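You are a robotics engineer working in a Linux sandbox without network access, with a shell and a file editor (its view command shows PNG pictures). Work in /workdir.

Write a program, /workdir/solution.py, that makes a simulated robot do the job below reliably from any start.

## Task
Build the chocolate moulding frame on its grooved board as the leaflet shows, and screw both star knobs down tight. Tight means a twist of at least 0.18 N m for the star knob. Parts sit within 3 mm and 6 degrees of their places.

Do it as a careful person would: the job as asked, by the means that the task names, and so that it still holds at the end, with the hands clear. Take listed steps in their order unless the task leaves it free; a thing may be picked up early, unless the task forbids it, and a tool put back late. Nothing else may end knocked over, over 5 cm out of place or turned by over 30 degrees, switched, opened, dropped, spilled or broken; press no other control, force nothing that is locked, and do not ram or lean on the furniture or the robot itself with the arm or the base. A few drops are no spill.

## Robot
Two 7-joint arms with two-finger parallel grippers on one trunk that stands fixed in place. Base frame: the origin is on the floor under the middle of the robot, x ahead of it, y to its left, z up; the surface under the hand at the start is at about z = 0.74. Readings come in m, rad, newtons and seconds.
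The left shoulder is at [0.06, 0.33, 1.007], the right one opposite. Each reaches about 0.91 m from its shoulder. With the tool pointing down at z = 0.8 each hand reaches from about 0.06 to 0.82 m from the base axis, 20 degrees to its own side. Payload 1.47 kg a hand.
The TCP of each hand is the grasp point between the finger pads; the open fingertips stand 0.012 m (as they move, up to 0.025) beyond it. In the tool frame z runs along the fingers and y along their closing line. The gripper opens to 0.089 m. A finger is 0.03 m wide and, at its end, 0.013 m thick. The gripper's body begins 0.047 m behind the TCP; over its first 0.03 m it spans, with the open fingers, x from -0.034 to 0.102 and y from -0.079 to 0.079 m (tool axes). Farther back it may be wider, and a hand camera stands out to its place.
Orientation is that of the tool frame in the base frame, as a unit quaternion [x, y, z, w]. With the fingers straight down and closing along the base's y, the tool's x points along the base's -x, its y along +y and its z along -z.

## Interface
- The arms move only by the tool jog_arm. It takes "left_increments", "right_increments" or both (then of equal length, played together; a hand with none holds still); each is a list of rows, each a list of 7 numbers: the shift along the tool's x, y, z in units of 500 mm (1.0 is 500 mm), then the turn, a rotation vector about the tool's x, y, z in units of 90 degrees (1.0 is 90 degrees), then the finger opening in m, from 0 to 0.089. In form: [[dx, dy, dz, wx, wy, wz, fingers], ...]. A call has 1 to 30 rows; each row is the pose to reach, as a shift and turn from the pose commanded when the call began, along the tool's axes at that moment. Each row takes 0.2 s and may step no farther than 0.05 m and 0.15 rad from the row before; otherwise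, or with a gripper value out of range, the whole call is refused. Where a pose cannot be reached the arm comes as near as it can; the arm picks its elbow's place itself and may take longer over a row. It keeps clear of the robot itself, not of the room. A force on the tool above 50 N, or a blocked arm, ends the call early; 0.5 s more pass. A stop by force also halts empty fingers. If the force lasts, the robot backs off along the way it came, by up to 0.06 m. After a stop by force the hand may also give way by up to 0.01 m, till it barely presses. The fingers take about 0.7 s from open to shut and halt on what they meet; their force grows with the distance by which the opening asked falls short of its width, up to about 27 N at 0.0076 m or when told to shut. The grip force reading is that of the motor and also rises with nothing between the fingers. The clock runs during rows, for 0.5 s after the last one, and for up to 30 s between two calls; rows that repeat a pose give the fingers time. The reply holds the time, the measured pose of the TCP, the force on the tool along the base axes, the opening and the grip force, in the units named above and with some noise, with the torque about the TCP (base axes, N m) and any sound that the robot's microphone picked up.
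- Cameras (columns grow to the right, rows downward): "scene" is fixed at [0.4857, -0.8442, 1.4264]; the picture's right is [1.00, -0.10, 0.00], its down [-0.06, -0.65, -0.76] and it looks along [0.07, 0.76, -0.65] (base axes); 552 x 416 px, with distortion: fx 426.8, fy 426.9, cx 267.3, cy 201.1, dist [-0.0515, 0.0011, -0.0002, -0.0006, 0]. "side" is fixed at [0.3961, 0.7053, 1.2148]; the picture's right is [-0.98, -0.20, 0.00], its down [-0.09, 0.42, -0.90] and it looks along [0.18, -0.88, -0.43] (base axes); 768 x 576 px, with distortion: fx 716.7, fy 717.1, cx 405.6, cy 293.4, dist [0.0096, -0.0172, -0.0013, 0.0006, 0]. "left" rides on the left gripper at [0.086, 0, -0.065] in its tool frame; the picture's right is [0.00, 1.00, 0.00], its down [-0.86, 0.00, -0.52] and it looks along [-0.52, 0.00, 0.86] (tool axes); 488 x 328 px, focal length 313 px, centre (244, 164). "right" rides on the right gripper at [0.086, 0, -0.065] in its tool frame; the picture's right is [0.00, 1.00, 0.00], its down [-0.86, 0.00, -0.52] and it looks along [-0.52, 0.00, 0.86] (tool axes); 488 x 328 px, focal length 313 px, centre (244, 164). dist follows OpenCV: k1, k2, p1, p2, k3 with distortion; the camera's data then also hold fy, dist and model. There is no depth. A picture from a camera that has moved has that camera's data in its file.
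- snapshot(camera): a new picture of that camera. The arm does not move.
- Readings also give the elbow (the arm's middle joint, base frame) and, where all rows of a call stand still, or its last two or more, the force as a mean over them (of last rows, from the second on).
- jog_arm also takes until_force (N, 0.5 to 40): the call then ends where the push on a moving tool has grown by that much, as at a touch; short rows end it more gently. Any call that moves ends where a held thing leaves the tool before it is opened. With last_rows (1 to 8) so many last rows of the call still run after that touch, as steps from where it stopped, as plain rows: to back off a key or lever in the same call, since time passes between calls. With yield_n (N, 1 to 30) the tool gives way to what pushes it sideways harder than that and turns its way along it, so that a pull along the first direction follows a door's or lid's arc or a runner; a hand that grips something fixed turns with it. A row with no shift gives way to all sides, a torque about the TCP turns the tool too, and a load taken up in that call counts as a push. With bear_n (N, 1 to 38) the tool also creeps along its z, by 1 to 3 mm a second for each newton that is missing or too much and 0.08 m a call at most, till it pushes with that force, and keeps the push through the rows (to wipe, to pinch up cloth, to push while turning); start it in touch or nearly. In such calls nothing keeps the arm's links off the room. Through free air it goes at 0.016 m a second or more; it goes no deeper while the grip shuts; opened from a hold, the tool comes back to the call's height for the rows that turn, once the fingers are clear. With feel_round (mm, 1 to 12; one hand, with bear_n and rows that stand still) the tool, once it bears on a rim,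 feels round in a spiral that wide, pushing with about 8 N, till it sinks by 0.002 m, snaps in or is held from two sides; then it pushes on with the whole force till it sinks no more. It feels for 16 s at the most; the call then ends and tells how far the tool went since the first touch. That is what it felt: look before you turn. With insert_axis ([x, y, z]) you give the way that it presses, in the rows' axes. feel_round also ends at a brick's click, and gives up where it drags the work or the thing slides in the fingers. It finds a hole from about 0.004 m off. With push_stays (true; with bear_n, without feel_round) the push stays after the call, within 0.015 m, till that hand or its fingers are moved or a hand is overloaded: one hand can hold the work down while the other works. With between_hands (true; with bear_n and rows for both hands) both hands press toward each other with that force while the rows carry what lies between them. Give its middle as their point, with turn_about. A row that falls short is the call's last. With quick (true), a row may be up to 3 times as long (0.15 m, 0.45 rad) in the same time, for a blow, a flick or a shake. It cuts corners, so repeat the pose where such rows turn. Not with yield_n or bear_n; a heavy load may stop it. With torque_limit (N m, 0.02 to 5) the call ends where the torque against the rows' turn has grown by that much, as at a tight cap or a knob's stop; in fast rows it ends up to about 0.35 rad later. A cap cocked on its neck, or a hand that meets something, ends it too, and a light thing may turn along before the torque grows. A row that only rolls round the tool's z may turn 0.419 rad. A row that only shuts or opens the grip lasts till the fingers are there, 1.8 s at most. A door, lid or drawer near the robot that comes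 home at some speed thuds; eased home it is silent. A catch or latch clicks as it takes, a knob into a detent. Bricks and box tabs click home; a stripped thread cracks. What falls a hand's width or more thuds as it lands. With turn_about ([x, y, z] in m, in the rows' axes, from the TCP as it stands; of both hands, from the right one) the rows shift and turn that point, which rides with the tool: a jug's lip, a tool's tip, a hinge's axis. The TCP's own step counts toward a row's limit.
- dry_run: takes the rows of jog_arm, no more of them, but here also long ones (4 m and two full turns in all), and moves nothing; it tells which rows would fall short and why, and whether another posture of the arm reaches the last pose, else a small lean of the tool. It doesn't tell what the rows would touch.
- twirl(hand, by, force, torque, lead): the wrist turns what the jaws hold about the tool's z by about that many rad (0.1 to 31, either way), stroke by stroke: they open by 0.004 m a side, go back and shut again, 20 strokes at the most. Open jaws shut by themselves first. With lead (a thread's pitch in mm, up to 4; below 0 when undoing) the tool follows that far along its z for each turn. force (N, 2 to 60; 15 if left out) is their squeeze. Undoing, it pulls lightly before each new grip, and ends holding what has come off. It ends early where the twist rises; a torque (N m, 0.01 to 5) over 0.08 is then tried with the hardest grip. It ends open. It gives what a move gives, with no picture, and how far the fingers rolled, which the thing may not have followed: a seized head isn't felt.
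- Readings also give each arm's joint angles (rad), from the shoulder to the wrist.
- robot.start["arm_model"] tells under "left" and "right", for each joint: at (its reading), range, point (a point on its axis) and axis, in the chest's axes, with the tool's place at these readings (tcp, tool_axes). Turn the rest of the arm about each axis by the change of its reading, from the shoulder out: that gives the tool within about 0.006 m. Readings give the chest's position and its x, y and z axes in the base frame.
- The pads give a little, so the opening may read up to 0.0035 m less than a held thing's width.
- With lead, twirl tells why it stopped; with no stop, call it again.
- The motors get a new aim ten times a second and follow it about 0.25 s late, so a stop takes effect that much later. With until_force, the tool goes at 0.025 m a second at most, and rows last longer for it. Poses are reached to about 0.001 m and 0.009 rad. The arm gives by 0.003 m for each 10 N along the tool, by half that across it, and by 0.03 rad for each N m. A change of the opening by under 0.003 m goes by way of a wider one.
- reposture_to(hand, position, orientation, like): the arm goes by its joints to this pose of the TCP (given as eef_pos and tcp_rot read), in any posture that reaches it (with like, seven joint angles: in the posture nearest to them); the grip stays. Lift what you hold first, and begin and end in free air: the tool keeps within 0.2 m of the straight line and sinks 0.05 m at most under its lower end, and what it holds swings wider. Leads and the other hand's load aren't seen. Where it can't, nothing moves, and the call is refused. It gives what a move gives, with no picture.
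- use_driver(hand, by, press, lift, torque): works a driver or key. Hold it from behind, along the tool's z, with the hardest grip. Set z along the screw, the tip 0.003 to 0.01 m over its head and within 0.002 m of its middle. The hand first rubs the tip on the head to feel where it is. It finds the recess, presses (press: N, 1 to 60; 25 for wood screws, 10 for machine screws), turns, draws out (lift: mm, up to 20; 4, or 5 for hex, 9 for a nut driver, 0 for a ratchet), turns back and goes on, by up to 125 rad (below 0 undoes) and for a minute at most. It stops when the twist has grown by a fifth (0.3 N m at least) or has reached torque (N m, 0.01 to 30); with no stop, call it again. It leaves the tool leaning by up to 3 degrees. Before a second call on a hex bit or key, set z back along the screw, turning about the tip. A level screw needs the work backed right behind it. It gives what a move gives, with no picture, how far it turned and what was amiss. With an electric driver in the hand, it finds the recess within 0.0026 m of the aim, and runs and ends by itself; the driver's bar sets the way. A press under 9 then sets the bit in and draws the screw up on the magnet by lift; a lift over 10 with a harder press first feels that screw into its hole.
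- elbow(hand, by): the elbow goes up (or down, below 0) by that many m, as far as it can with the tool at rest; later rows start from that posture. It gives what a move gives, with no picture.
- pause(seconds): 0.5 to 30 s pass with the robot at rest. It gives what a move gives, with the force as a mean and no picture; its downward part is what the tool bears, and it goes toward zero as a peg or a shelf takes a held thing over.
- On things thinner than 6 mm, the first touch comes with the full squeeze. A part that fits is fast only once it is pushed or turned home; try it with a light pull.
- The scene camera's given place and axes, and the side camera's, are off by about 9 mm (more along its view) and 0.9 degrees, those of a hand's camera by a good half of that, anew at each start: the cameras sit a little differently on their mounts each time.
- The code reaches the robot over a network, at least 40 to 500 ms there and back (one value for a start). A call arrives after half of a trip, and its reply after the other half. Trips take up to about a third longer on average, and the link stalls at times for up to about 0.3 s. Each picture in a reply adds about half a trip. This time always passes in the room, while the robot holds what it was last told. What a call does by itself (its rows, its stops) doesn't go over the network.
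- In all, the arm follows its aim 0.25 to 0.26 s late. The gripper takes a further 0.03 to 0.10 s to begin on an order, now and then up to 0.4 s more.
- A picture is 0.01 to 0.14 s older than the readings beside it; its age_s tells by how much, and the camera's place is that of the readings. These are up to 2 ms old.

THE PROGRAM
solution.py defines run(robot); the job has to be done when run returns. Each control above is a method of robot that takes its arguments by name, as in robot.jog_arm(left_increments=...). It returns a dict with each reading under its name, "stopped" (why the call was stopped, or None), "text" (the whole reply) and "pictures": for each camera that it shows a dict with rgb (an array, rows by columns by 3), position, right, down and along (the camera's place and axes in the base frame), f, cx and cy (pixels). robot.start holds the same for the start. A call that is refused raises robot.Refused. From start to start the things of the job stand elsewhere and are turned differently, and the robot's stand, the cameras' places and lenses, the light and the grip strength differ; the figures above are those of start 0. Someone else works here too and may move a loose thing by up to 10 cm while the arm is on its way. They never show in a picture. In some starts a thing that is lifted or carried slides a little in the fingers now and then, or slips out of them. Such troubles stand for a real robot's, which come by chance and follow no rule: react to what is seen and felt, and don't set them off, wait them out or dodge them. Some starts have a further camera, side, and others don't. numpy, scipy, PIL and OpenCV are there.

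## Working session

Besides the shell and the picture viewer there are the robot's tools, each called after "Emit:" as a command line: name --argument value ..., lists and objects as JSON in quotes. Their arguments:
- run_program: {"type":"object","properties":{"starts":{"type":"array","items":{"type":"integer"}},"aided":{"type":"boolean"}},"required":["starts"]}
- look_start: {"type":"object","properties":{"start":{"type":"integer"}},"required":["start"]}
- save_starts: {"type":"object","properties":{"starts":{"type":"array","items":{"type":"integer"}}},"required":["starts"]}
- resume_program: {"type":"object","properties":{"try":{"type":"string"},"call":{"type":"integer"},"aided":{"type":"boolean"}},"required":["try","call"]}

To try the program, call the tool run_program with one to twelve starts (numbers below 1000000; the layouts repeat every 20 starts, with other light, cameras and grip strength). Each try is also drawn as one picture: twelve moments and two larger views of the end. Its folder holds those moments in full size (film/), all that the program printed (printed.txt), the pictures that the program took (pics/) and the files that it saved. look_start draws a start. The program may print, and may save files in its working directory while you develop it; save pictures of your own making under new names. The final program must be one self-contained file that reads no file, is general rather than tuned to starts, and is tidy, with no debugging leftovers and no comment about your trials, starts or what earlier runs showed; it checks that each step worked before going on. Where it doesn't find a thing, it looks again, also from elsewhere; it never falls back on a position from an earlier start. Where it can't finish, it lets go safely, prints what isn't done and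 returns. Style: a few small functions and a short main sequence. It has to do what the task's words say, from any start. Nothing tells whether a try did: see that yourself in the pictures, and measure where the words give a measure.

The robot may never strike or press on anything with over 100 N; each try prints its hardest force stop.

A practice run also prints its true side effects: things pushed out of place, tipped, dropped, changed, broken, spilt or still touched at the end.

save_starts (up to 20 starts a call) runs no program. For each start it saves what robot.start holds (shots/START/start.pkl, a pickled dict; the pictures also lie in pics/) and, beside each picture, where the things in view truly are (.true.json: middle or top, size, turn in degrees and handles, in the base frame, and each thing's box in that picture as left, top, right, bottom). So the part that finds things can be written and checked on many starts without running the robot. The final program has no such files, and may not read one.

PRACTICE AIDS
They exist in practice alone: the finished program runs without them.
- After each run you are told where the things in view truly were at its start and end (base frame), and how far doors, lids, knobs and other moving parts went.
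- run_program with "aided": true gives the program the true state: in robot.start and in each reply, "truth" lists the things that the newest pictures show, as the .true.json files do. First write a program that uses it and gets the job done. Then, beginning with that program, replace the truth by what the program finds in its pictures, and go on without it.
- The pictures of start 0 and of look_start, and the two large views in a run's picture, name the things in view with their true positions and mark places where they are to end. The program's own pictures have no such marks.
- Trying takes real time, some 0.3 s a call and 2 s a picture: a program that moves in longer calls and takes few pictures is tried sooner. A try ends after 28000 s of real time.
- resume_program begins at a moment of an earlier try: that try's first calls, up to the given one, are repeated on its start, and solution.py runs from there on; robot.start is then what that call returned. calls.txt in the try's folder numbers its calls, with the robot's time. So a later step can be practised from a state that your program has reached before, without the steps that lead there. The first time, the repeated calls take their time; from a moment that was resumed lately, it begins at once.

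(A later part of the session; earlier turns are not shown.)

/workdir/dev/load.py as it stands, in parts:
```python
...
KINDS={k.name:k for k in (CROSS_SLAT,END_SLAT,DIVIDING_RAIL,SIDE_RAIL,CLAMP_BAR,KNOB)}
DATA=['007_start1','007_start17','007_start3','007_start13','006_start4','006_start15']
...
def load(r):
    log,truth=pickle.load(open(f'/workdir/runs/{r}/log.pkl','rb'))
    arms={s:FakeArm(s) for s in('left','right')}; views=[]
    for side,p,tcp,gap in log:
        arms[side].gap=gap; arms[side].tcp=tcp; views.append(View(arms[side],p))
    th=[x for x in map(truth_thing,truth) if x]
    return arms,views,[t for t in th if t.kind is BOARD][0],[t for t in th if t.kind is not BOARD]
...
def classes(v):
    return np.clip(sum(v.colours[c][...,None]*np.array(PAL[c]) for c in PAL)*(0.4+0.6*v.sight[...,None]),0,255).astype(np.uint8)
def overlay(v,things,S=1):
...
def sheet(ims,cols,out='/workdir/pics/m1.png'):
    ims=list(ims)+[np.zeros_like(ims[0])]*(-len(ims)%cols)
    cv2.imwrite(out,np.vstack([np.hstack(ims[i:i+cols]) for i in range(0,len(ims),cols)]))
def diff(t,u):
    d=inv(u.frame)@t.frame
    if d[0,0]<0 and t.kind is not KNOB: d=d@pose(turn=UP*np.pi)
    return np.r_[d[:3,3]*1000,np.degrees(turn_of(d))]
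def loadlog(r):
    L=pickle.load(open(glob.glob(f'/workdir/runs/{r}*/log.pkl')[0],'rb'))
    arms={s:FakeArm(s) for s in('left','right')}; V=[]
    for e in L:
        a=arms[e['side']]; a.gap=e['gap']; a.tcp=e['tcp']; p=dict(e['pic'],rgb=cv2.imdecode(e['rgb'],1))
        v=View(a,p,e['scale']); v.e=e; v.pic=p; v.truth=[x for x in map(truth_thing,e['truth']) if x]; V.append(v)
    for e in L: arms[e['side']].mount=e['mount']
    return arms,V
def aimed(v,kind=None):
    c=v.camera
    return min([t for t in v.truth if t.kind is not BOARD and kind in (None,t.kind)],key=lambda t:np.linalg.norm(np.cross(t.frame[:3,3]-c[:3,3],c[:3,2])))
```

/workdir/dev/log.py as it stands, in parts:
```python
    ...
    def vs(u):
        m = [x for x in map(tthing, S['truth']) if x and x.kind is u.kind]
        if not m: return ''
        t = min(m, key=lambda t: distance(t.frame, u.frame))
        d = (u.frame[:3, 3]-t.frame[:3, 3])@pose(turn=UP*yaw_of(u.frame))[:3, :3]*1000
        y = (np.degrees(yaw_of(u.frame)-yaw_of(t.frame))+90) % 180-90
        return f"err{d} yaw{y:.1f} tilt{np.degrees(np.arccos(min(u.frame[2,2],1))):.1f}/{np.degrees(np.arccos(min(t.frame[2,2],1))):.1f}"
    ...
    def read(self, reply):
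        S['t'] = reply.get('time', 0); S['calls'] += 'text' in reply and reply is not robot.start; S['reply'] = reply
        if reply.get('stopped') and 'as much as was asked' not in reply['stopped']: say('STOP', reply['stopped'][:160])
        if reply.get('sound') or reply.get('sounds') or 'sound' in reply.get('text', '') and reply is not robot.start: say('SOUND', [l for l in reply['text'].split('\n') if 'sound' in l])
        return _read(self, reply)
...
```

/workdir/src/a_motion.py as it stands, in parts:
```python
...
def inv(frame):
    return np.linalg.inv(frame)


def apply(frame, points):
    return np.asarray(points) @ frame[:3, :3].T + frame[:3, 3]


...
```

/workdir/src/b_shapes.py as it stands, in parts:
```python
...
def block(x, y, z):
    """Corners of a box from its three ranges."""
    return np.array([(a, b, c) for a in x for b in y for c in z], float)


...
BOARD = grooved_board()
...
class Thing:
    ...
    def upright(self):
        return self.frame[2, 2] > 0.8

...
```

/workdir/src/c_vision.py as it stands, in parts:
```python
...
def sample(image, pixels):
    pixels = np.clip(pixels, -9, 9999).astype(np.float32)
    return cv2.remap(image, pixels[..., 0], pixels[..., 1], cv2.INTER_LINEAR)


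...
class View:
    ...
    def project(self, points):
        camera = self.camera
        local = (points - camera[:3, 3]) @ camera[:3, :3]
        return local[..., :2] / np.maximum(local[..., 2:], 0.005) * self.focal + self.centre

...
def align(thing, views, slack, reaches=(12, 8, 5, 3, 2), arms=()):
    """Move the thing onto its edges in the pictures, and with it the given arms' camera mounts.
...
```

```bash
cd /workdir; cut -c1-170 runs/011_start6/printed.txt | grep -v '^      ' | sed 's/ | seat.*//; s/\[array.*//' | head -120
```

```text
[80s c48 p20] survey board 0.92 err[-0.2  0.4 -0.2] yaw-0.1 tilt0.1/0.0 
[103s c53 p22] inspect end slat 0.89 err[-0.1 -0.2 -0.1] yaw0.1 tilt0.4/0.0
[103s c53 p22]   grip left hold [-30.   0.  22.] pitch 0.00 lean 0.00 open 27
[110s c56 p23]   hover 0.87 err[-0.7 -0.2  0.4] yaw0.3 tilt0.4/0.0
[125s c65 p23]   shut gap 14.0 off [-0.5  0.3 -0.2]
[138s c75 p24]   in hand 0.8 0.95 moved [-0.2 -0.1  0.4] pitch -1.3 err[-0.1  0.1  0.5] yaw0.2 tilt1.7/1.0
[146s c80 p25]   in hand 0.79 0.94 moved [ 0.2 -0.1  0.7] pitch 0.7 err[-0.1 -0.1 -0.7] yaw-0.1 tilt0.6/1.0
[159s c88 p25]   inserted True part at [-0.1  0.5 -0.3] [0.1, 0.1, 2.4]
[175s c96 p27]   board 0.69 err[-0.2 -0.  -0.6] yaw-0.0 tilt0.1/0.0
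[175s c96 p27]   sits True 0.73 [ 0.6  0.6 -1.2] err[ 0.   0.7 -1.9] yaw-0.2 tilt0.8/0.0
[185s c102 p29] inspect cross slat 0.9 err[ 0.   0.1 -0.9] yaw0.2 tilt0.0/0.0
[185s c102 p29]   grip left hold [-30.   0.  22.] pitch 0.00 lean 0.00 open 21
[192s c105 p30]   hover 0.96 err[ 0.1 -0.2 -0.3] yaw0.2 tilt0.0/0.0
[207s c114 p30]   shut gap 8.0 off [-0.4  0.2 -0. ]
[220s c124 p31]   in hand 0.94 0.94 moved [-0.2 -0.   1.2] pitch -0.3 err[ 0.7 -0.5 -1.7] yaw0.1 tilt0.1/0.0
[228s c129 p32]   in hand 0.94 0.94 moved [-0.  -0.1  0. ] pitch -0.1 err[ 0.9 -0.1 -1.9] yaw0.2 tilt0.2/0.0
[240s c137 p32]   inserted True part at [ 0.2  0.8 -1.1] [0.0, 0.1, 1.4]
[256s c145 p34]   board 0.7 err[-0.2 -0.   0.1] yaw-0.1 tilt0.1/0.0
[256s c145 p34]   sits True 0.71 [ 0.9  0.6 -0.9] err[ 0.  -0.2 -0.8] yaw0.0 tilt1.3/0.0
[265s c150 p36] inspect cross slat 0.88 err[-0.2  0.3  0. ] yaw0.2 tilt0.2/0.0
[265s c150 p36]   grip left hold [-30.   0.  22.] pitch 0.00 lean 0.00 open 21
[272s c153 p37]   hover 0.96 err[ 0.2  0.5 -0.4] yaw0.2 tilt0.2/0.0
[287s c162 p37]   shut gap 8.0 off [-0.1  0.9 -0. ]
[301s c172 p38]   in hand 0.91 0.91 moved [ 0.1  0.  -0.4] pitch 0.3 err[ 0.7  0.2 -0.6] yaw-0.2 tilt0.0/0.0
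[310s c179 p39]   in hand 0.94 0.94 moved [-0.4 -0.   0.6] pitch -0.0 err[-0.  -0.2 -0.3] yaw-0.0 tilt0.3/0.0
[320s c184 p39]   inserted True part at [ 0.4 -0.7 -0.7] [-1.0, -0.7, 3.9]
[336s c193 p41]   board 0.94 err[-0.3 -0.1 -0.2] yaw-0.1 tilt0.0/0.0
[336s c193 p41]   sits True 0.71 [0.3 0.1 0.1] err[ 0.1  0.5 -0.1] yaw-0.1 tilt3.1/0.0
[347s c199 p43] inspect cross slat 0.89 err[-0.5  0.5 -0.8] yaw0.3 tilt0.2/0.0
[347s c199 p43]   grip left hold [-30.   0.  22.] pitch 0.00 lean 0.00 open 21
[354s c202 p44]   hover 0.98 err[-0.7  0.7 -0.6] yaw0.3 tilt0.1/0.0
[369s c211 p44]   shut gap 7.8 off [-0.7 -1.1  0.5]
[384s c221 p45]   in hand 0.92 0.92 moved [ 0.6 -0.1  0.8] pitch 0.9 err[-0.3  0.5 -1.5] yaw-0.3 tilt0.9/0.0
[390s c225 p46]   in hand 0.94 0.94 moved [-0.   0.1  0.9] pitch -0.2 err[-0.4  0.2 -3.1] yaw0.1 tilt0.4/1.0
[398s c229 p46]   inserted True part at [ 0.8 -0.5 -2.4] [0.4, -0.2, 1.1]
[413s c237 p48]   board 0.7 err[-0.1  0.2 -0.3] yaw-0.1 tilt0.2/0.0
[413s c237 p48]   sits True 0.7 [ 0.6  0.6 -0.5] err[ 0.5  0.8 -0.9] yaw-0.2 tilt3.0/0.0
[426s c245 p50] inspect end slat 0.93 err[-0.6 -0.2  0.4] yaw0.4 tilt0.2/0.0
[426s c245 p50]   grip left hold [-30.   0.  22.] pitch 0.00 lean 0.00 open 27
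[433s c248 p51]   hover 0.93 err[-0.5 -0.   0.4] yaw0.4 tilt0.2/0.0
[448s c257 p51]   shut gap 13.9 off [-0.2 -1.1 -0.5]
[461s c267 p52]   in hand 0.8 0.96 moved [-0.9 -0.   3. ] pitch -0.3 err[ 0.7 -0.5 -2.3] yaw0.3 tilt0.3/0.0
[472s c275 p53]   in hand 0.79 0.94 moved [ 0.5 -0.  -1.8] pitch -0.5 err[ 0.5 -0.1 -0.2] yaw0.2 tilt0.5/0.0
[485s c283 p53]   inserted True part at [-0.7  0.5 -0.3] [-3.5, 2.9, 5.2]
[498s c290 p55]   board 0.68 err[-0.5  0.2  0.1] yaw-0.1 tilt0.2/0.0
[498s c290 p55]   sits True 0.84 [-0.1  0.2 -0.2] err[ 0.6 -0.2 -0.4] yaw0.0 tilt0.5/0.0
[510s c297 p57] inspect side rail 0.83 err[-0.1 -0.3 -0.3] yaw0.3 tilt0.6/0.0
[510s c297 p57]   grip right hold [-80.   0.  24.] pitch 0.00 lean 0.00 open 27
[517s c300 p58]   hover 0.78 err[ 0.3 -0.5 -0.2] yaw0.3 tilt0.6/0.0
[532s c309 p58]   shut gap 14.1 off [ 0.  -0.4  0.1]
[539s c314 p59]   in hand 0.75 0.84 moved [  2.1   0.1 -19.2] pitch -9.4 err[-1.7 -0.1 18.3] yaw-0.3 tilt9.3/1.0
[539s c314 p59]   board seen [0.93, 0.0]
[550s c323 p60]   in hand 0.74 0.8 moved [-2.1  0.1 20.8] pitch 11.0 err[-0.9  0.3 -8.1] yaw-0.0 tilt11.4/6.0
[550s c323 p60]   board seen [0.95, 0.0]
[565s c332 p60]   inserted True part at [-0.1 -0.2  7.5] [-0.1, 0.6, 0.1]
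[577s c339 p62]   board 0.92 err[-0.1  0.8 -0. ] yaw-0.1 tilt0.3/0.0
[577s c339 p62]   sits True 0.75 [-0.1 -0.5 -0.1] err[-0.5  0.3 -0.4] yaw-0.1 tilt0.1/0.0
[582s c343 p64] inspect dividing rail 0.82 err[ 0.2 -0.3  0.1] yaw0.4 tilt0.1/0.0
[582s c343 p64]   grip right hold [-80.   0.  24.] pitch 0.00 lean 0.00 open 21
[589s c346 p65]   hover 0.96 err[ 0.3 -0.3  0.1] yaw0.4 tilt0.1/0.0
[604s c355 p65]   shut gap 8.0 off [-0.   0.2 -0.4]
[617s c365 p66]   in hand 0.74 0.78 moved [-0.2  0.1 -0. ] pitch 0.3 err[ 0.6 -0.3  1. ] yaw-0.1 tilt0.8/1.0
[626s c373 p67]   in hand 0.88 0.88 moved [ 0.9 -0.  -0. ] pitch 0.2 err[-0.5  0.3  0.7] yaw0.2 tilt0.3/0.0
[635s c377 p67]   inserted True part at [-0.2 -0.3  1.7] [-0.3, -0.8, 1.7]
[647s c384 p69]   board 0.93 err[ 0.2  0.6 -0.3] yaw-0.1 tilt0.3/0.0
[647s c384 p69]   sits True 0.68 [0.4 0.2 0.4] err[ 0.6 -0.2  0.1] yaw-0.1 tilt0.2/0.0
[652s c388 p71] inspect side rail 0.79 err[-0.1 -0.2 -0.2] yaw0.3 tilt0.2/0.0
[652s c388 p71]   grip right hold [-80.  -0.  24.] pitch 0.00 lean 0.00 open 27
[659s c391 p72]   hover 0.95 err[-0.5 -0.3 -0.2] yaw0.4 tilt0.2/0.0
[670s c396 p72]   shut gap 13.7 off [ 0.  0. -0.]
[682s c406 p73]   in hand 0.75 0.84 moved [  3.    0.1 -20. ] pitch -10.1 err[ 2.9  0.1 20.4] yaw0.2 tilt10.2/0.0
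[693s c414 p74]   in hand 0.75 0.77 moved [-0.5  0.1  2.4] pitch 0.3 err[-0.5 -0.4 12.5] yaw-0.4 tilt0.3/6.0
[706s c422 p74]   inserted True part at [ 0.4 -0.6 16.4] [0.1, -1.0, 0.1]
[718s c429 p76]   board 0.69 err[-0.1  0.5 -0.7] yaw-0.0 tilt0.2/0.0
[718s c429 p76]   sits True 0.77 [ 0.6  0.1 -0.3] err[ 0.1  0.7 -0.9] yaw-0.2 tilt0.4/0.0
[728s c435 p78] inspect clamp bar 0.94 err[ 0.  -0.3 -0.5] yaw0.2 tilt0.3/0.0
[728s c435 p78]   grip right hold [ 0.  0. 25.] pitch 0.00 lean 0.00 open 37
[735s c438 p79]   hover 0.0 err[-49.1 -58.9  -0.5] yaw4.2 tilt0.3/0.0
the clamp bar has been moved; looking again
[782s c473 p93]   board 0.69 err[-0.2  0.6 -0.1] yaw-0.1 tilt0.2/0.0
[782s c473 p93]   sits True 0.7 [0.8 0.2 0.2] err[ 0.1  0.7 -0.2] yaw-0.2 tilt0.4/0.0
[788s c477 p95]   board 0.91 err[-0.   0.5 -0.3] yaw-0.1 tilt0.2/0.0
[788s c477 p95]   sits True 0.63 [0.5 0.4 0. ] err[-0.5 -0.1 -0.3] yaw-0.0 tilt0.2/0.0
[794s c481 p97]   board 0.69 err[-0.1  0.2 -0.7] yaw-0.0 tilt0.1/0.0
[794s c481 p97]   sits True 0.71 [0.8 0.2 0. ] err[ 0.2  0.5 -0.6] yaw-0.2 tilt0.1/0.0
[794s c481 p97] survey board 0.69 err[-0.1  0.2 -0.7] yaw-0.0 tilt0.1/0.0 
[810s c487 p99] inspect clamp bar 0.95 err[-0.5 -0.3 -0.2] yaw-0.3 tilt1.3/0.0
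[810s c487 p99]   grip right hold [ 0.  0. 25.] pitch 0.00 lean 0.00 open 37
[817s c490 p100]   hover 0.96 err[-0.4 -0.3 -0.1] yaw-0.2 tilt1.3/0.0
[832s c499 p100]   shut gap 24.2 off [0.  0.8 0.9]
[842s c505 p101]   in hand 0.91 0.91 moved [-0.4 -0.  -1. ] pitch 0.4 err[0.4 0.  0.3] yaw-0.1 tilt0.5/1.0
[842s c505 p101]   board seen [0.0, 0.71]
[849s c511 p102]   in hand 0.89 0.89 moved [-0.  -0.  -0.2] pitch 0.2 err[ 0.3 -0.5  0.3] yaw-0.1 tilt0.4/2.0
[849s c511 p102]   board seen [0.17, 0.76]
[862s c519 p102]   inserted True part at [-0.3  0.9  1.1] [-0.9, -0.3, 0.1]
[877s c527 p104]   board 0.69 err[-0.5  0.4 -0. ] yaw-0.1 tilt0.1/0.0
[877s c527 p104]   sits True 0.86 [-1.   0.3  0.1] err[ 0.   0.4 -0.1] yaw-0.2 tilt0.7/0.0
[891s c534 p106] inspect clamp bar 0.92 err[ 0.4  0.1 -0. ] yaw-0.3 tilt0.3/0.0
[891s c534 p106]   grip right hold [ 0.  0. 25.] pitch 0.00 lean 0.00 open 37
[898s c537 p107]   hover 0.96 err[ 0.2 -0.5 -0. ] yaw-0.4 tilt0.3/0.0
[913s c545 p107]   shut gap 24.1 off [ 1.1 -0.   0.3]
[922s c552 p108]   in hand 0.91 0.91 moved [-2.   0.  -0.1] pitch -0.0 err[-0.5 -0.6 -0.9] yaw-0.4 tilt0.1/0.0
[922s c552 p108]   board seen [0.29, 0.0]
the board has been moved; looking again
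[938s c557 p108]   put aside [ 687.3 -413.3  749.8]
[988s c591 p122]   board 0.69 err[-0.2  0.2  0.1] yaw-0.1 tilt0.1/0.0
[988s c591 p122]   sits True 0.86 [-1.1  0.4 -0.3] err[-0.2  0.2 -0.3] yaw-0.2 tilt0.5/0.0
[988s c591 p122] survey board 0.69 err[-0.2  0.2  0.1] yaw-0.1 tilt0.1/0.0 
[1007s c598 p124] inspect clamp bar 0.93 err[-0.1  0.2  0.1] yaw-0.4 tilt0.3/0.0
[1007s c598 p124]   grip right hold [ 0.  0. 25.] pitch 0.00 lean 0.00 open 37
[1015s c601 p125]   hover 0.96 err[-0.1  0.3  0.2] yaw-0.5 tilt0.3/0.0
[1024s c605 p125]   shut gap 23.9 off [0.8 1.3 0.3]
[1034s c612 p126]   in hand 0.91 0.91 moved [-1.7  0.1 -0.2] pitch -0.1 err[-0.2  0.4  0.4] yaw-0.2 tilt0.2/0.0
[1034s c612 p126]   board seen [0.17, 0.0]
the board has been moved; looking again
[1047s c617 p126]   put aside [ 480.3 -322.7  749.8]
[1098s c652 p140]   board 0.69 err[-0.1  0.3  0.1] yaw-0.1 tilt0.0/0.0
[1098s c652 p140]   sits True 0.85 [-1.   0.6 -0.5] err[-0.1  0.3 -0.4] yaw-0.2 tilt0.0/0.0
[1098s c652 p140] survey board 0.69 err[-0.1  0.3  0.1] yaw-0.1 tilt0.0/0.0 
[1119s c661 p142] inspect clamp bar 0.93 err[-0.2  0.7 -0.6] yaw-0.1 tilt0.4/0.0
```

```bash
cd /workdir && for s in 0 4; do cut -c1-170 runs/011_start$s/printed.txt | grep -v '^      ' | sed 's/ | seat.*//; s/\[array.*//' | grep -E "again|STOP|inserted|inspect|False|seen" ; echo; done
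```

```text
[106s c55 p22] inspect end slat 0.71 err[ 0.1 -0.  -0.9] yaw-0.4 tilt0.2/0.0
[159s c86 p25]   inserted True part at [ 0.5 -0.  -0.2] [-0.2, 0.5, 1.2]
[184s c100 p29] inspect cross slat 0.59 err[-0.7  0.1 -0.4] yaw-0.7 tilt0.9/0.0
[238s c133 p32]   inserted True part at [-0.1  0.6  0.5] [-1.2, 1.0, 3.5]
the cross slat is not where it was seen; looking again
the cross slat is not where it was seen; looking again
the cross slat is not where it was seen; looking again

[124s c53 p22] inspect end slat 0.86 err[-0.  -0.6 -0.1] yaw0.2 tilt0.3/0.0
[196s c91 p25]   inserted True part at [-0.9  0.3  0.7] [0.2, 3.3, 5.6]
[231s c107 p29] inspect cross slat 0.78 err[-0.1 -0.3 -0.2] yaw0.2 tilt0.3/0.0
[282s c131 p32]   inserted True part at [-0.3  0.2  0.1] [-2.4, 1.9, 6.0]
[316s c146 p36] inspect cross slat 0.8 err[ 0.4  0.1 -0.7] yaw0.3 tilt0.1/0.0
[374s c176 p39]   inserted True part at [-0.1 -0.3  0.7] [-0.5, 0.0, 0.1]
[408s c191 p43] inspect cross slat 0.69 err[ 0.8 -0.6 -0.4] yaw0.4 tilt0.2/0.0
[459s c215 p46]   inserted True part at [-0.7  0.1  2.6] [-0.3, 0.7, -0.1]
[479s c226 p50] inspect end slat 0.89 err[ 0.4 -0.5 -0.8] yaw0.2 tilt0.2/0.0
[542s c259 p53]   inserted True part at [ 0.4  0.3 -0.8] [0.8, 0.0, -0.1]
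[570s c271 p57] inspect side rail 0.84 err[-0.6 -0.5  0.2] yaw-0.1 tilt0.3/0.0
[603s c287 p59]   board seen [0.87, 0.0]
[615s c295 p60]   board seen [0.83, 0.0]
[631s c303 p60]   inserted True part at [-0.2 -0.4 -1.6] [-1.0, 0.5, -0.3]
[665s c316 p64] inspect dividing rail 0.71 err[-0.6 -0.4 -0.1] yaw0.4 tilt0.3/0.0
[729s c349 p67]   inserted True part at [0.1 0.3 2. ] [1.1, 0.4, 1.2]
[762s c362 p71] inspect side rail 0.87 err[-0.1 -0.  -0.9] yaw0.0 tilt0.3/0.0
[800s c381 p74]   board seen [0.83, 0.57]
[816s c389 p74]   inserted True part at [ 0.5 -0.6 -1.1] [-0.3, 0.3, -0.9]
[854s c404 p78] inspect clamp bar 0.94 err[ 0.4 -0.6 -0.8] yaw-0.1 tilt1.6/0.0
[897s c426 p80]   board seen [0.0, 0.71]
[908s c434 p81]   board seen [0.0, 0.64]
[924s c442 p81]   inserted True part at [ 0.2 -0.9 -0.3] [0.5, -2.3, 3.8]
[965s c460 p85] inspect clamp bar 0.94 err[ 0.1 -0.7 -0.5] yaw-0.3 tilt0.2/0.0
[1002s c478 p87]   board seen [0.0, 0.0]
the board has been moved; looking again
[1106s c527 p103] inspect clamp bar 0.95 err[-0.7  0.1 -0.6] yaw0.2 tilt0.8/0.0
[1144s c546 p105]   board seen [0.0, 0.0]
the board has been moved; looking again
[1246s c592 p121] inspect clamp bar 0.94 err[-0.8  0.3 -1. ] yaw0.1 tilt0.4/0.0
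[1288s c614 p123]   board seen [0.0, 0.0]
the board has been moved; looking again
```

```bash
cd /workdir && cat > dev/t8.py <<'E'
exec(open('dev/load.py').read())
ims=[]
arms,V=loadlog('011_start6')
for i in (58,59,65,72,107,143):
    v=V[i]; h=Thing(KINDS[v.e['held'][0]],v.e['tcp']@v.e['held'][1]); ims.append(overlay(v,[h],2))
arms,V=loadlog('011_start0')
for i in (27,28,34,35,52,53):
    v=V[i]; t=aimed(v); u=Thing(t.kind,t.frame); align(u,[v],t.kind.slack); print(v.e['why'][-4:],u.score,diff(u,t)); ims.append(overlay(v,[u],1))
ims+=[classes(V[i]) for i in (34,35,27)]
sheet(ims,3)
E
python3 dev/t8.py; cut -c1-150 runs/011_start0/printed.txt | sed -n 1,22p
```

```text
['g', 'inspect', 'around', 'look'] 0.41702882811414954 [-0.    1.54 -1.34  4.38 -2.42 -1.09]
['g', 'inspect', 'around', 'look'] 0.24397501823713327 [-0.17 -1.2  -2.51 -0.63 -0.67 -0.06]
['g', 'inspect', 'around', 'look'] 0.4841229182759271 [-0.27  0.32  0.85 -0.56  0.01 -0.32]
['g', 'inspect', 'around', 'look'] 0.6174544517614234 [-4.79 -2.66 -6.28 -1.21 -0.9   0.85]
['g', 'inspect', 'around', 'look'] 0.4581876225258572 [-0.89  1.76 -0.67  4.52 -1.79 -1.26]
['g', 'inspect', 'around', 'look'] 0.24217063517559964 [-0.15 -1.09 -2.51 -0.95 -1.24  0.21]
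[78s c49 p20] survey board 0.94 err[ 0.3  0.4 -0.5] yaw0.0 tilt0.0/0.0 [array([-3.4, -0.6,  2.5, -7.6,  6. , 13.4]), array([-0.7,  1.4, -4.3, -1.9, -0
      clamp bar 0.94 [ 516 -341  750]; clamp bar 0.94 [ 518 -392  750]; star knob 0.93 [ 517 -467  751]; star knob 0.87 [ 637 -373  751]; side rail 0.
[106s c55 p22] inspect end slat 0.71 err[ 0.1 -0.  -0.9] yaw-0.4 tilt0.2/0.0
[106s c55 p22]   grip right hold [-30.   0.  22.] pitch 0.00 lean 0.00 open 27
[118s c59 p23]   hover 0.93 err[ 0.6  0.5 -1.1] yaw-0.5 tilt0.2/0.0
[130s c66 p23]   shut gap 14.2 off [ 0.4 -1.  -0.2]
[141s c74 p24]   in hand 0.94 0.94 moved [ 0.1  0.2 -0.1] pitch -0.9 err[ 0.7 -0.2 -0.1] yaw-0.2 tilt0.9/0.0
[151s c82 p25]   in hand 0.95 0.95 moved [ 0.2  0.1 -0.3] pitch 0.0 err[ 0.5 -0.2 -0.6] yaw0.2 tilt0.2/1.0
[159s c86 p25]   inserted True part at [ 0.5 -0.  -0.2] [-0.2, 0.5, 1.2]
[171s c93 p27]   board 0.66 err[ 0.5 -0.  -0.3] yaw0.0 tilt0.1/0.0
[171s c93 p27]   sits True 0.78 [ 0.8  0.1 -0.8] err[ 0.3  0.4 -1.2] yaw-0.0 tilt0.9/0.0 | seat err[-0.5  0.3 -0.4] yaw0.0 tilt0.1/0.0
[184s c100 p29] inspect cross slat 0.59 err[-0.7  0.1 -0.4] yaw-0.7 tilt0.9/0.0
[184s c100 p29]   grip left hold [-30.   0.  22.] pitch 0.00 lean 0.00 open 21
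[195s c104 p30]   hover 0.96 err[-0.2 -0.4 -0.4] yaw-0.7 tilt1.0/0.0
[206s c110 p30]   shut gap 7.8 off [-0.8  0.9 -0. ]
[217s c118 p31]   in hand 0.95 0.95 moved [0.8 0.1 0.1] pitch -0.7 err[-0.3 -0.1 -0.6] yaw-0.1 tilt0.6/0.0
[227s c126 p32]   in hand 0.95 0.95 moved [ 0.2 -0.1 -0.1] pitch -0.1 err[ 0.1 -0.3 -0.6] yaw-0.2 tilt0.2/1.0
[238s c133 p32]   inserted True part at [-0.1  0.6  0.5] [-1.2, 1.0, 3.5]
[255s c142 p34]   board 0.7 err[ 0.6 -0.3 -0.3] yaw-0.0 tilt0.1/0.0
[255s c142 p34]   sits True 0.68 [-0.2  0.9 -0.4] err[ 0.4  0.3 -0.7] yaw0.0 tilt1.7/0.0 | seat err[ 0.5 -0.6 -0.3] yaw-0.0 tilt0.1/0.0
the cross slat is not where it was seen; looking again
[312s c181 p50]   board 0.68 err[ 0.5  0.1 -0.4] yaw0.0 tilt0.1/0.0
```

View /workdir/pics/m1.png

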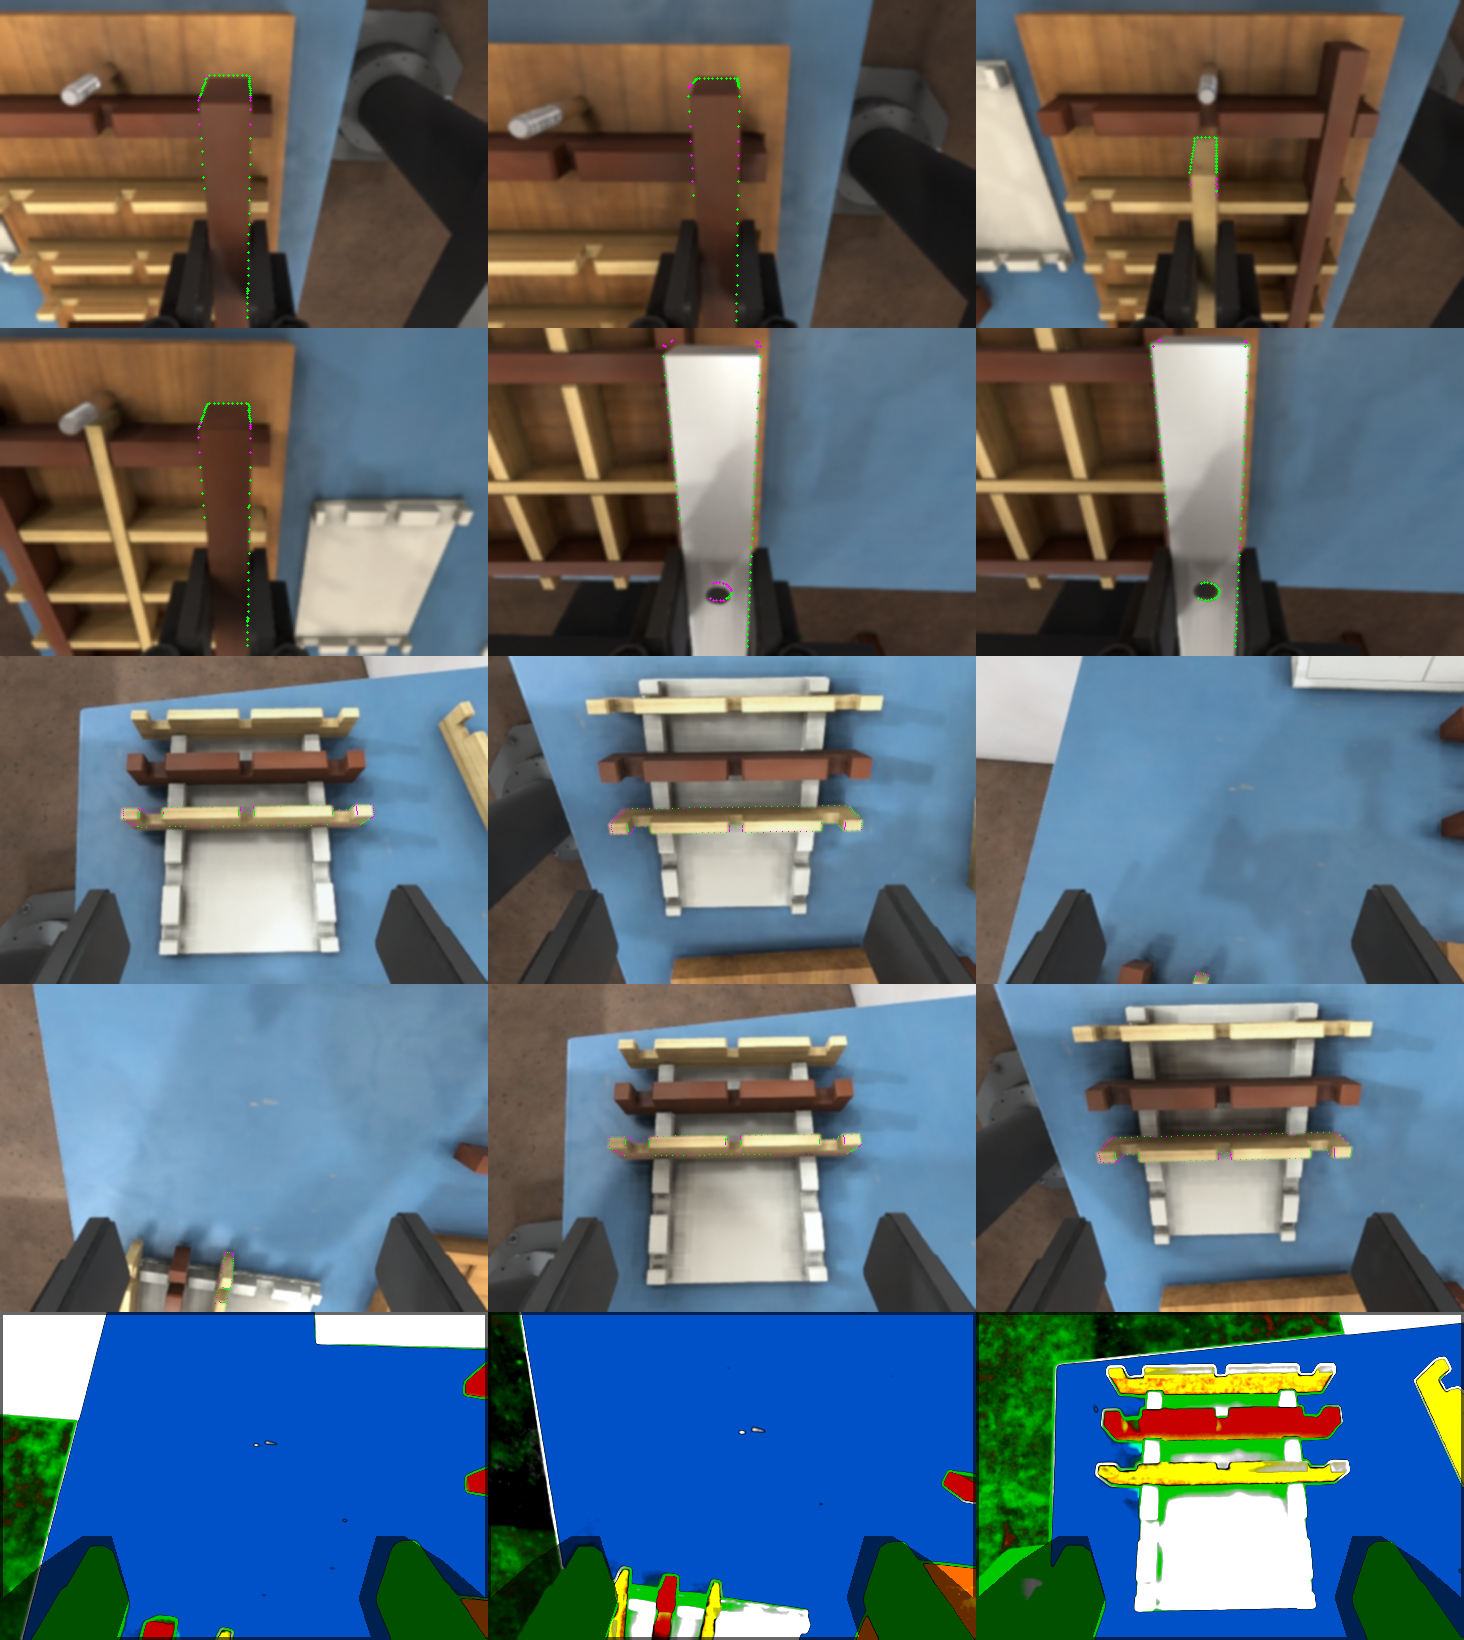

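```bash
cd /workdir && cat > dev/col3.py <<'E'
exec(open('dev/load.py').read())
import collections
def stats(name,V):
  for side in ('left','right'):
    D=collections.defaultdict(list); vs=[v for v in V if v.arm.side==side]; tint=np.median(vs[0].arm.tints,axis=0)
    for v in vs:
        if hasattr(v,'e') and v.e['held']: continue
        for t in v.truth:
            if not t.upright() or t.kind is BOARD and any(u.frame[2,3]>0.775 for u in v.truth if u is not t): continue
            L,W,H=t.kind.size
            xs=np.array([-.2,-.14,.14,.2])*L if 'rail' not in t.kind.name else np.array([-.08,-.027,.027,.08])
            if t.kind is BOARD: xs=np.array([-.08,-.027,.027,.08])
            eye=(inv(t.frame)@v.camera)[:3,3]
            if np.linalg.norm(eye)>0.33: continue
            P={'top':block(xs,[0],[H/2])}
            if abs(eye[1])/eye[2]>0.3 and t.kind.colour in('pale','dark'): P['side']=block(xs,[np.sign(eye[1])*W/2],[H/6])
            for k,p in P.items():
                px=v.project(apply(t.frame,p))[None]; ok=sample(v.sight,px)[0]>.9
                D[t.kind.colour,k]+=list(sample(v.rgb,px)[0][ok])
    print(name,side,'tint',tint)
    for k in sorted(D):
        if k[0] in('black',) or len(D[k])<8: continue
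        a=np.array(D[k]); lg=np.log(a+2); r=lg[:,0]-lg[:,1]-tint[0]; y=lg[:,1]-lg[:,2]-tint[1]
        q=lambda z:np.percentile(z,[8,50,92])
        print('    ',k,len(a),'red',q(r),'yel',q(y),'hue',q(r-.7*y),'light',q(a.mean(1)).astype(int),'brightest',a[np.argsort(a.mean(1))[int(.92*len(a))]].astype(int))
for r in ('011_start0','011_start4','011_start6'): stats(r,loadlog(r)[1])
for r in DATA[:4]:
    arms,V,b,th=load(r)
    for v in V: v.truth=th+[b]
    stats(r,V)
E
python3 dev/col3.py
```

```text
011_start0 left tint [0.02 0.02]
     ('board', 'top') 16 red [0.25 0.26 0.27] yel [0.38 0.42 0.46] hue [-0.05 -0.03 -0.01] light [141 157 166] brightest [224 169 104]
     ('dark', 'side') 25 red [0.38 0.44 0.48] yel [0.21 0.29 0.35] hue [0.22 0.24 0.26] light [38 40 58] brightest [82 53 41]
     ('dark', 'top') 40 red [0.37 0.42 0.44] yel [0.19 0.23 0.28] hue [0.22 0.24 0.28] light [ 88  97 109] brightest [153  99  75]
     ('pale', 'side') 43 red [0.14 0.18 0.2 ] yel [0.36 0.38 0.4 ] hue [-0.12 -0.09 -0.07] light [ 78  90 124] brightest [153 132  89]
     ('pale', 'top') 65 red [-0.02  0.01  0.1 ] yel [0.18 0.22 0.31] hue [-0.15 -0.14 -0.11] light [196 223 233] brightest [248 248 204]
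011_start0 right tint [0.05 0.03]
     ('board', 'top') 16 red [0.23 0.25 0.27] yel [0.36 0.41 0.46] hue [-0.06 -0.03 -0.02] light [139 145 152] brightest [212 153  93]
     ('dark', 'side') 64 red [0.44 0.48 0.53] yel [0.28 0.3  0.35] hue [0.23 0.27 0.3 ] light [39 46 62] brightest [96 53 38]
     ('dark', 'top') 77 red [0.36 0.41 0.47] yel [0.19 0.25 0.3 ] hue [0.21 0.24 0.27] light [ 79  92 100] brightest [144  89  67]
     ('metal', 'top') 24 red [-0.04 -0.03 -0.02] yel [-0.02 -0.02 -0.01] hue [-0.02 -0.02 -0.01] light [188 208 235] brightest [249 246 245]
     ('pale', 'side') 36 red [0.16 0.22 0.25] yel [0.4  0.42 0.46] hue [-0.13 -0.08 -0.05] light [ 70  90 138] brightest [180 145  96]
     ('pale', 'top') 44 red [0.01 0.06 0.1 ] yel [0.26 0.29 0.32] hue [-0.18 -0.14 -0.11] light [193 211 224] brightest [254 239 179]
011_start4 left tint [0.12 0.09]
     ('board', 'top') 16 red [0.25 0.28 0.3 ] yel [0.42 0.46 0.5 ] hue [-0.06 -0.05 -0.02] light [127 139 148] brightest [216 145  82]
     ('dark', 'side') 57 red [-0.12  0.43  0.53] yel [-0.09  0.29  0.44] hue [-0.07  0.21  0.26] light [ 35  47 254] brightest [254 254 254]
     ('dark', 'top') 105 red [0.34 0.41 0.45] yel [0.2  0.25 0.3 ] hue [0.19 0.23 0.25] light [ 67  87 101] brightest [153  89  62]
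     ('metal', 'top') 26 red [-0.12 -0.12 -0.02] yel [-0.09 -0.05 -0.  ] hue [-0.08 -0.06 -0.02] light [219 251 254] brightest [254 254 254]
     ('pale', 'side') 89 red [0.16 0.2  0.24] yel [0.4  0.45 0.48] hue [-0.14 -0.1  -0.08] light [ 72 101 139] brightest [190 142  85]
     ('pale', 'top') 151 red [-0.02  0.07  0.12] yel [0.3  0.33 0.36] hue [-0.26 -0.16 -0.13] light [176 200 213] brightest [254 230 154]
011_start4 right tint [0.08 0.07]
     ('board', 'top') 16 red [0.27 0.28 0.3 ] yel [0.41 0.44 0.49] hue [-0.06 -0.02 -0.01] light [102 110 122] brightest [175 121  71]
     ('dark', 'side') 133 red [0.44 0.52 0.65] yel [0.3  0.41 0.58] hue [0.2  0.23 0.28] light [20 29 39] brightest [59 34 23]
     ('dark', 'top') 161 red [0.36 0.42 0.48] yel [0.21 0.27 0.34] hue [0.2  0.23 0.27] light [56 65 74] brightest [110  66  46]
     ('metal', 'top') 68 red [-0.09 -0.04 -0.02] yel [-0.05 -0.    0.01] hue [-0.05 -0.04 -0.02] light [136 184 237] brightest [237 239 236]
     ('pale', 'side') 50 red [0.17 0.21 0.3 ] yel [0.42 0.46 0.56] hue [-0.13 -0.11 -0.08] light [ 47  63 101] brightest [140 106  63]
     ('pale', 'top') 137 red [0.09 0.11 0.12] yel [0.33 0.36 0.39] hue [-0.15 -0.14 -0.13] light [142 162 175] brightest [218 183 122]
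011_start6 left tint [0.05 0.05]
     ('board', 'top') 16 red [0.25 0.27 0.28] yel [0.4  0.45 0.49] hue [-0.06 -0.05 -0.02] light [116 125 133] brightest [182 134  83]
     ('dark', 'side') 50 red [-0.09  0.42  0.49] yel [-0.05  0.27  0.39] hue [-0.05  0.22  0.27] light [ 31  41 250] brightest [243 254 254]
     ('dark', 'top') 85 red [0.34 0.4  0.46] yel [0.19 0.24 0.3 ] hue [0.19 0.24 0.26] light [61 80 94] brightest [135  85  63]
     ('metal', 'top') 24 red [-0.09 -0.07 -0.04] yel [-0.06 -0.05 -0.02] hue [-0.05 -0.04 -0.02] light [219 246 253] brightest [254 254 254]
     ('pale', 'side') 89 red [0.14 0.19 0.22] yel [0.38 0.42 0.45] hue [-0.14 -0.11 -0.08] light [ 65  97 120] brightest [156 126  79]
     ('pale', 'top') 146 red [0.03 0.08 0.12] yel [0.28 0.32 0.36] hue [-0.17 -0.14 -0.12] light [148 190 214] brightest [253 230 159]
011_start6 right tint [0.08 0.05]
     ('board', 'top') 16 red [0.26 0.27 0.29] yel [0.4  0.43 0.48] hue [-0.06 -0.02 -0.01] light [106 118 127] brightest [179 127  79]
     ('dark', 'side') 182 red [0.42 0.52 0.61] yel [0.28 0.42 0.52] hue [0.18 0.23 0.28] light [24 30 39] brightest [58 35 24]
     ('dark', 'top') 232 red [0.34 0.4  0.46] yel [0.18 0.25 0.31] hue [0.19 0.22 0.26] light [68 79 91] brightest [132  81  59]
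     ('metal', 'top') 77 red [-0.08 -0.05 -0.03] yel [-0.05 -0.01 -0.  ] hue [-0.05 -0.04 -0.02] light [176 211 254] brightest [254 254 254]
     ('pale', 'side') 76 red [0.15 0.19 0.29] yel [0.41 0.44 0.55] hue [-0.14 -0.12 -0.09] light [ 58  93 109] brightest [144 112  70]
     ('pale', 'top') 264 red [0.07 0.1  0.11] yel [0.32 0.34 0.36] hue [-0.16 -0.15 -0.14] light [162 186 205] brightest [253 215 146]
007_start1 left tint [0.05 0.04]
     ('board', 'top') 16 red [0.25 0.27 0.3 ] yel [0.39 0.45 0.5 ] hue [-0.06 -0.04 -0.02] light [122 150 174] brightest [246 175 103]
007_start1 right tint [0.05 0.02]
     ('board', 'top') 16 red [0.27 0.27 0.29] yel [0.39 0.43 0.48] hue [-0.06 -0.02  0.  ] light [123 128 145] brightest [202 145  91]
007_start17 left tint [0.1 0.1]
     ('board', 'top') 16 red [0.25 0.27 0.28] yel [0.41 0.47 0.51] hue [-0.08 -0.06 -0.03] light [130 144 159] brightest [233 160  89]
007_start17 right tint [0.12 0.09]
     ('board', 'top') 16 red [0.27 0.29 0.32] yel [0.41 0.47 0.51] hue [-0.06 -0.04 -0.01] light [115 123 135] brightest [200 135  76]
007_start3 left tint [0.13 0.08]
     ('board', 'top') 16 red [0.28 0.3  0.32] yel [0.43 0.47 0.51] hue [-0.06 -0.03  0.  ] light [102 121 133] brightest [201 130  71]
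007_start3 right tint [0.05 0.02]
     ('board', 'top') 16 red [0.25 0.27 0.29] yel [0.38 0.43 0.48] hue [-0.06 -0.02  0.  ] light [112 121 138] brightest [187 139  91]
007_start13 left tint [0.09 0.12]
     ('board', 'top') 16 red [0.28 0.3  0.32] yel [0.43 0.48 0.52] hue [-0.07 -0.04 -0.02] light [ 98 119 125] brightest [185 126  68]
007_start13 right tint [0.07 0.11]
     ('board', 'top') 16 red [0.27 0.29 0.3 ] yel [0.41 0.45 0.51] hue [-0.06 -0.03 -0.01] light [110 119 127] brightest [186 128  68]
```

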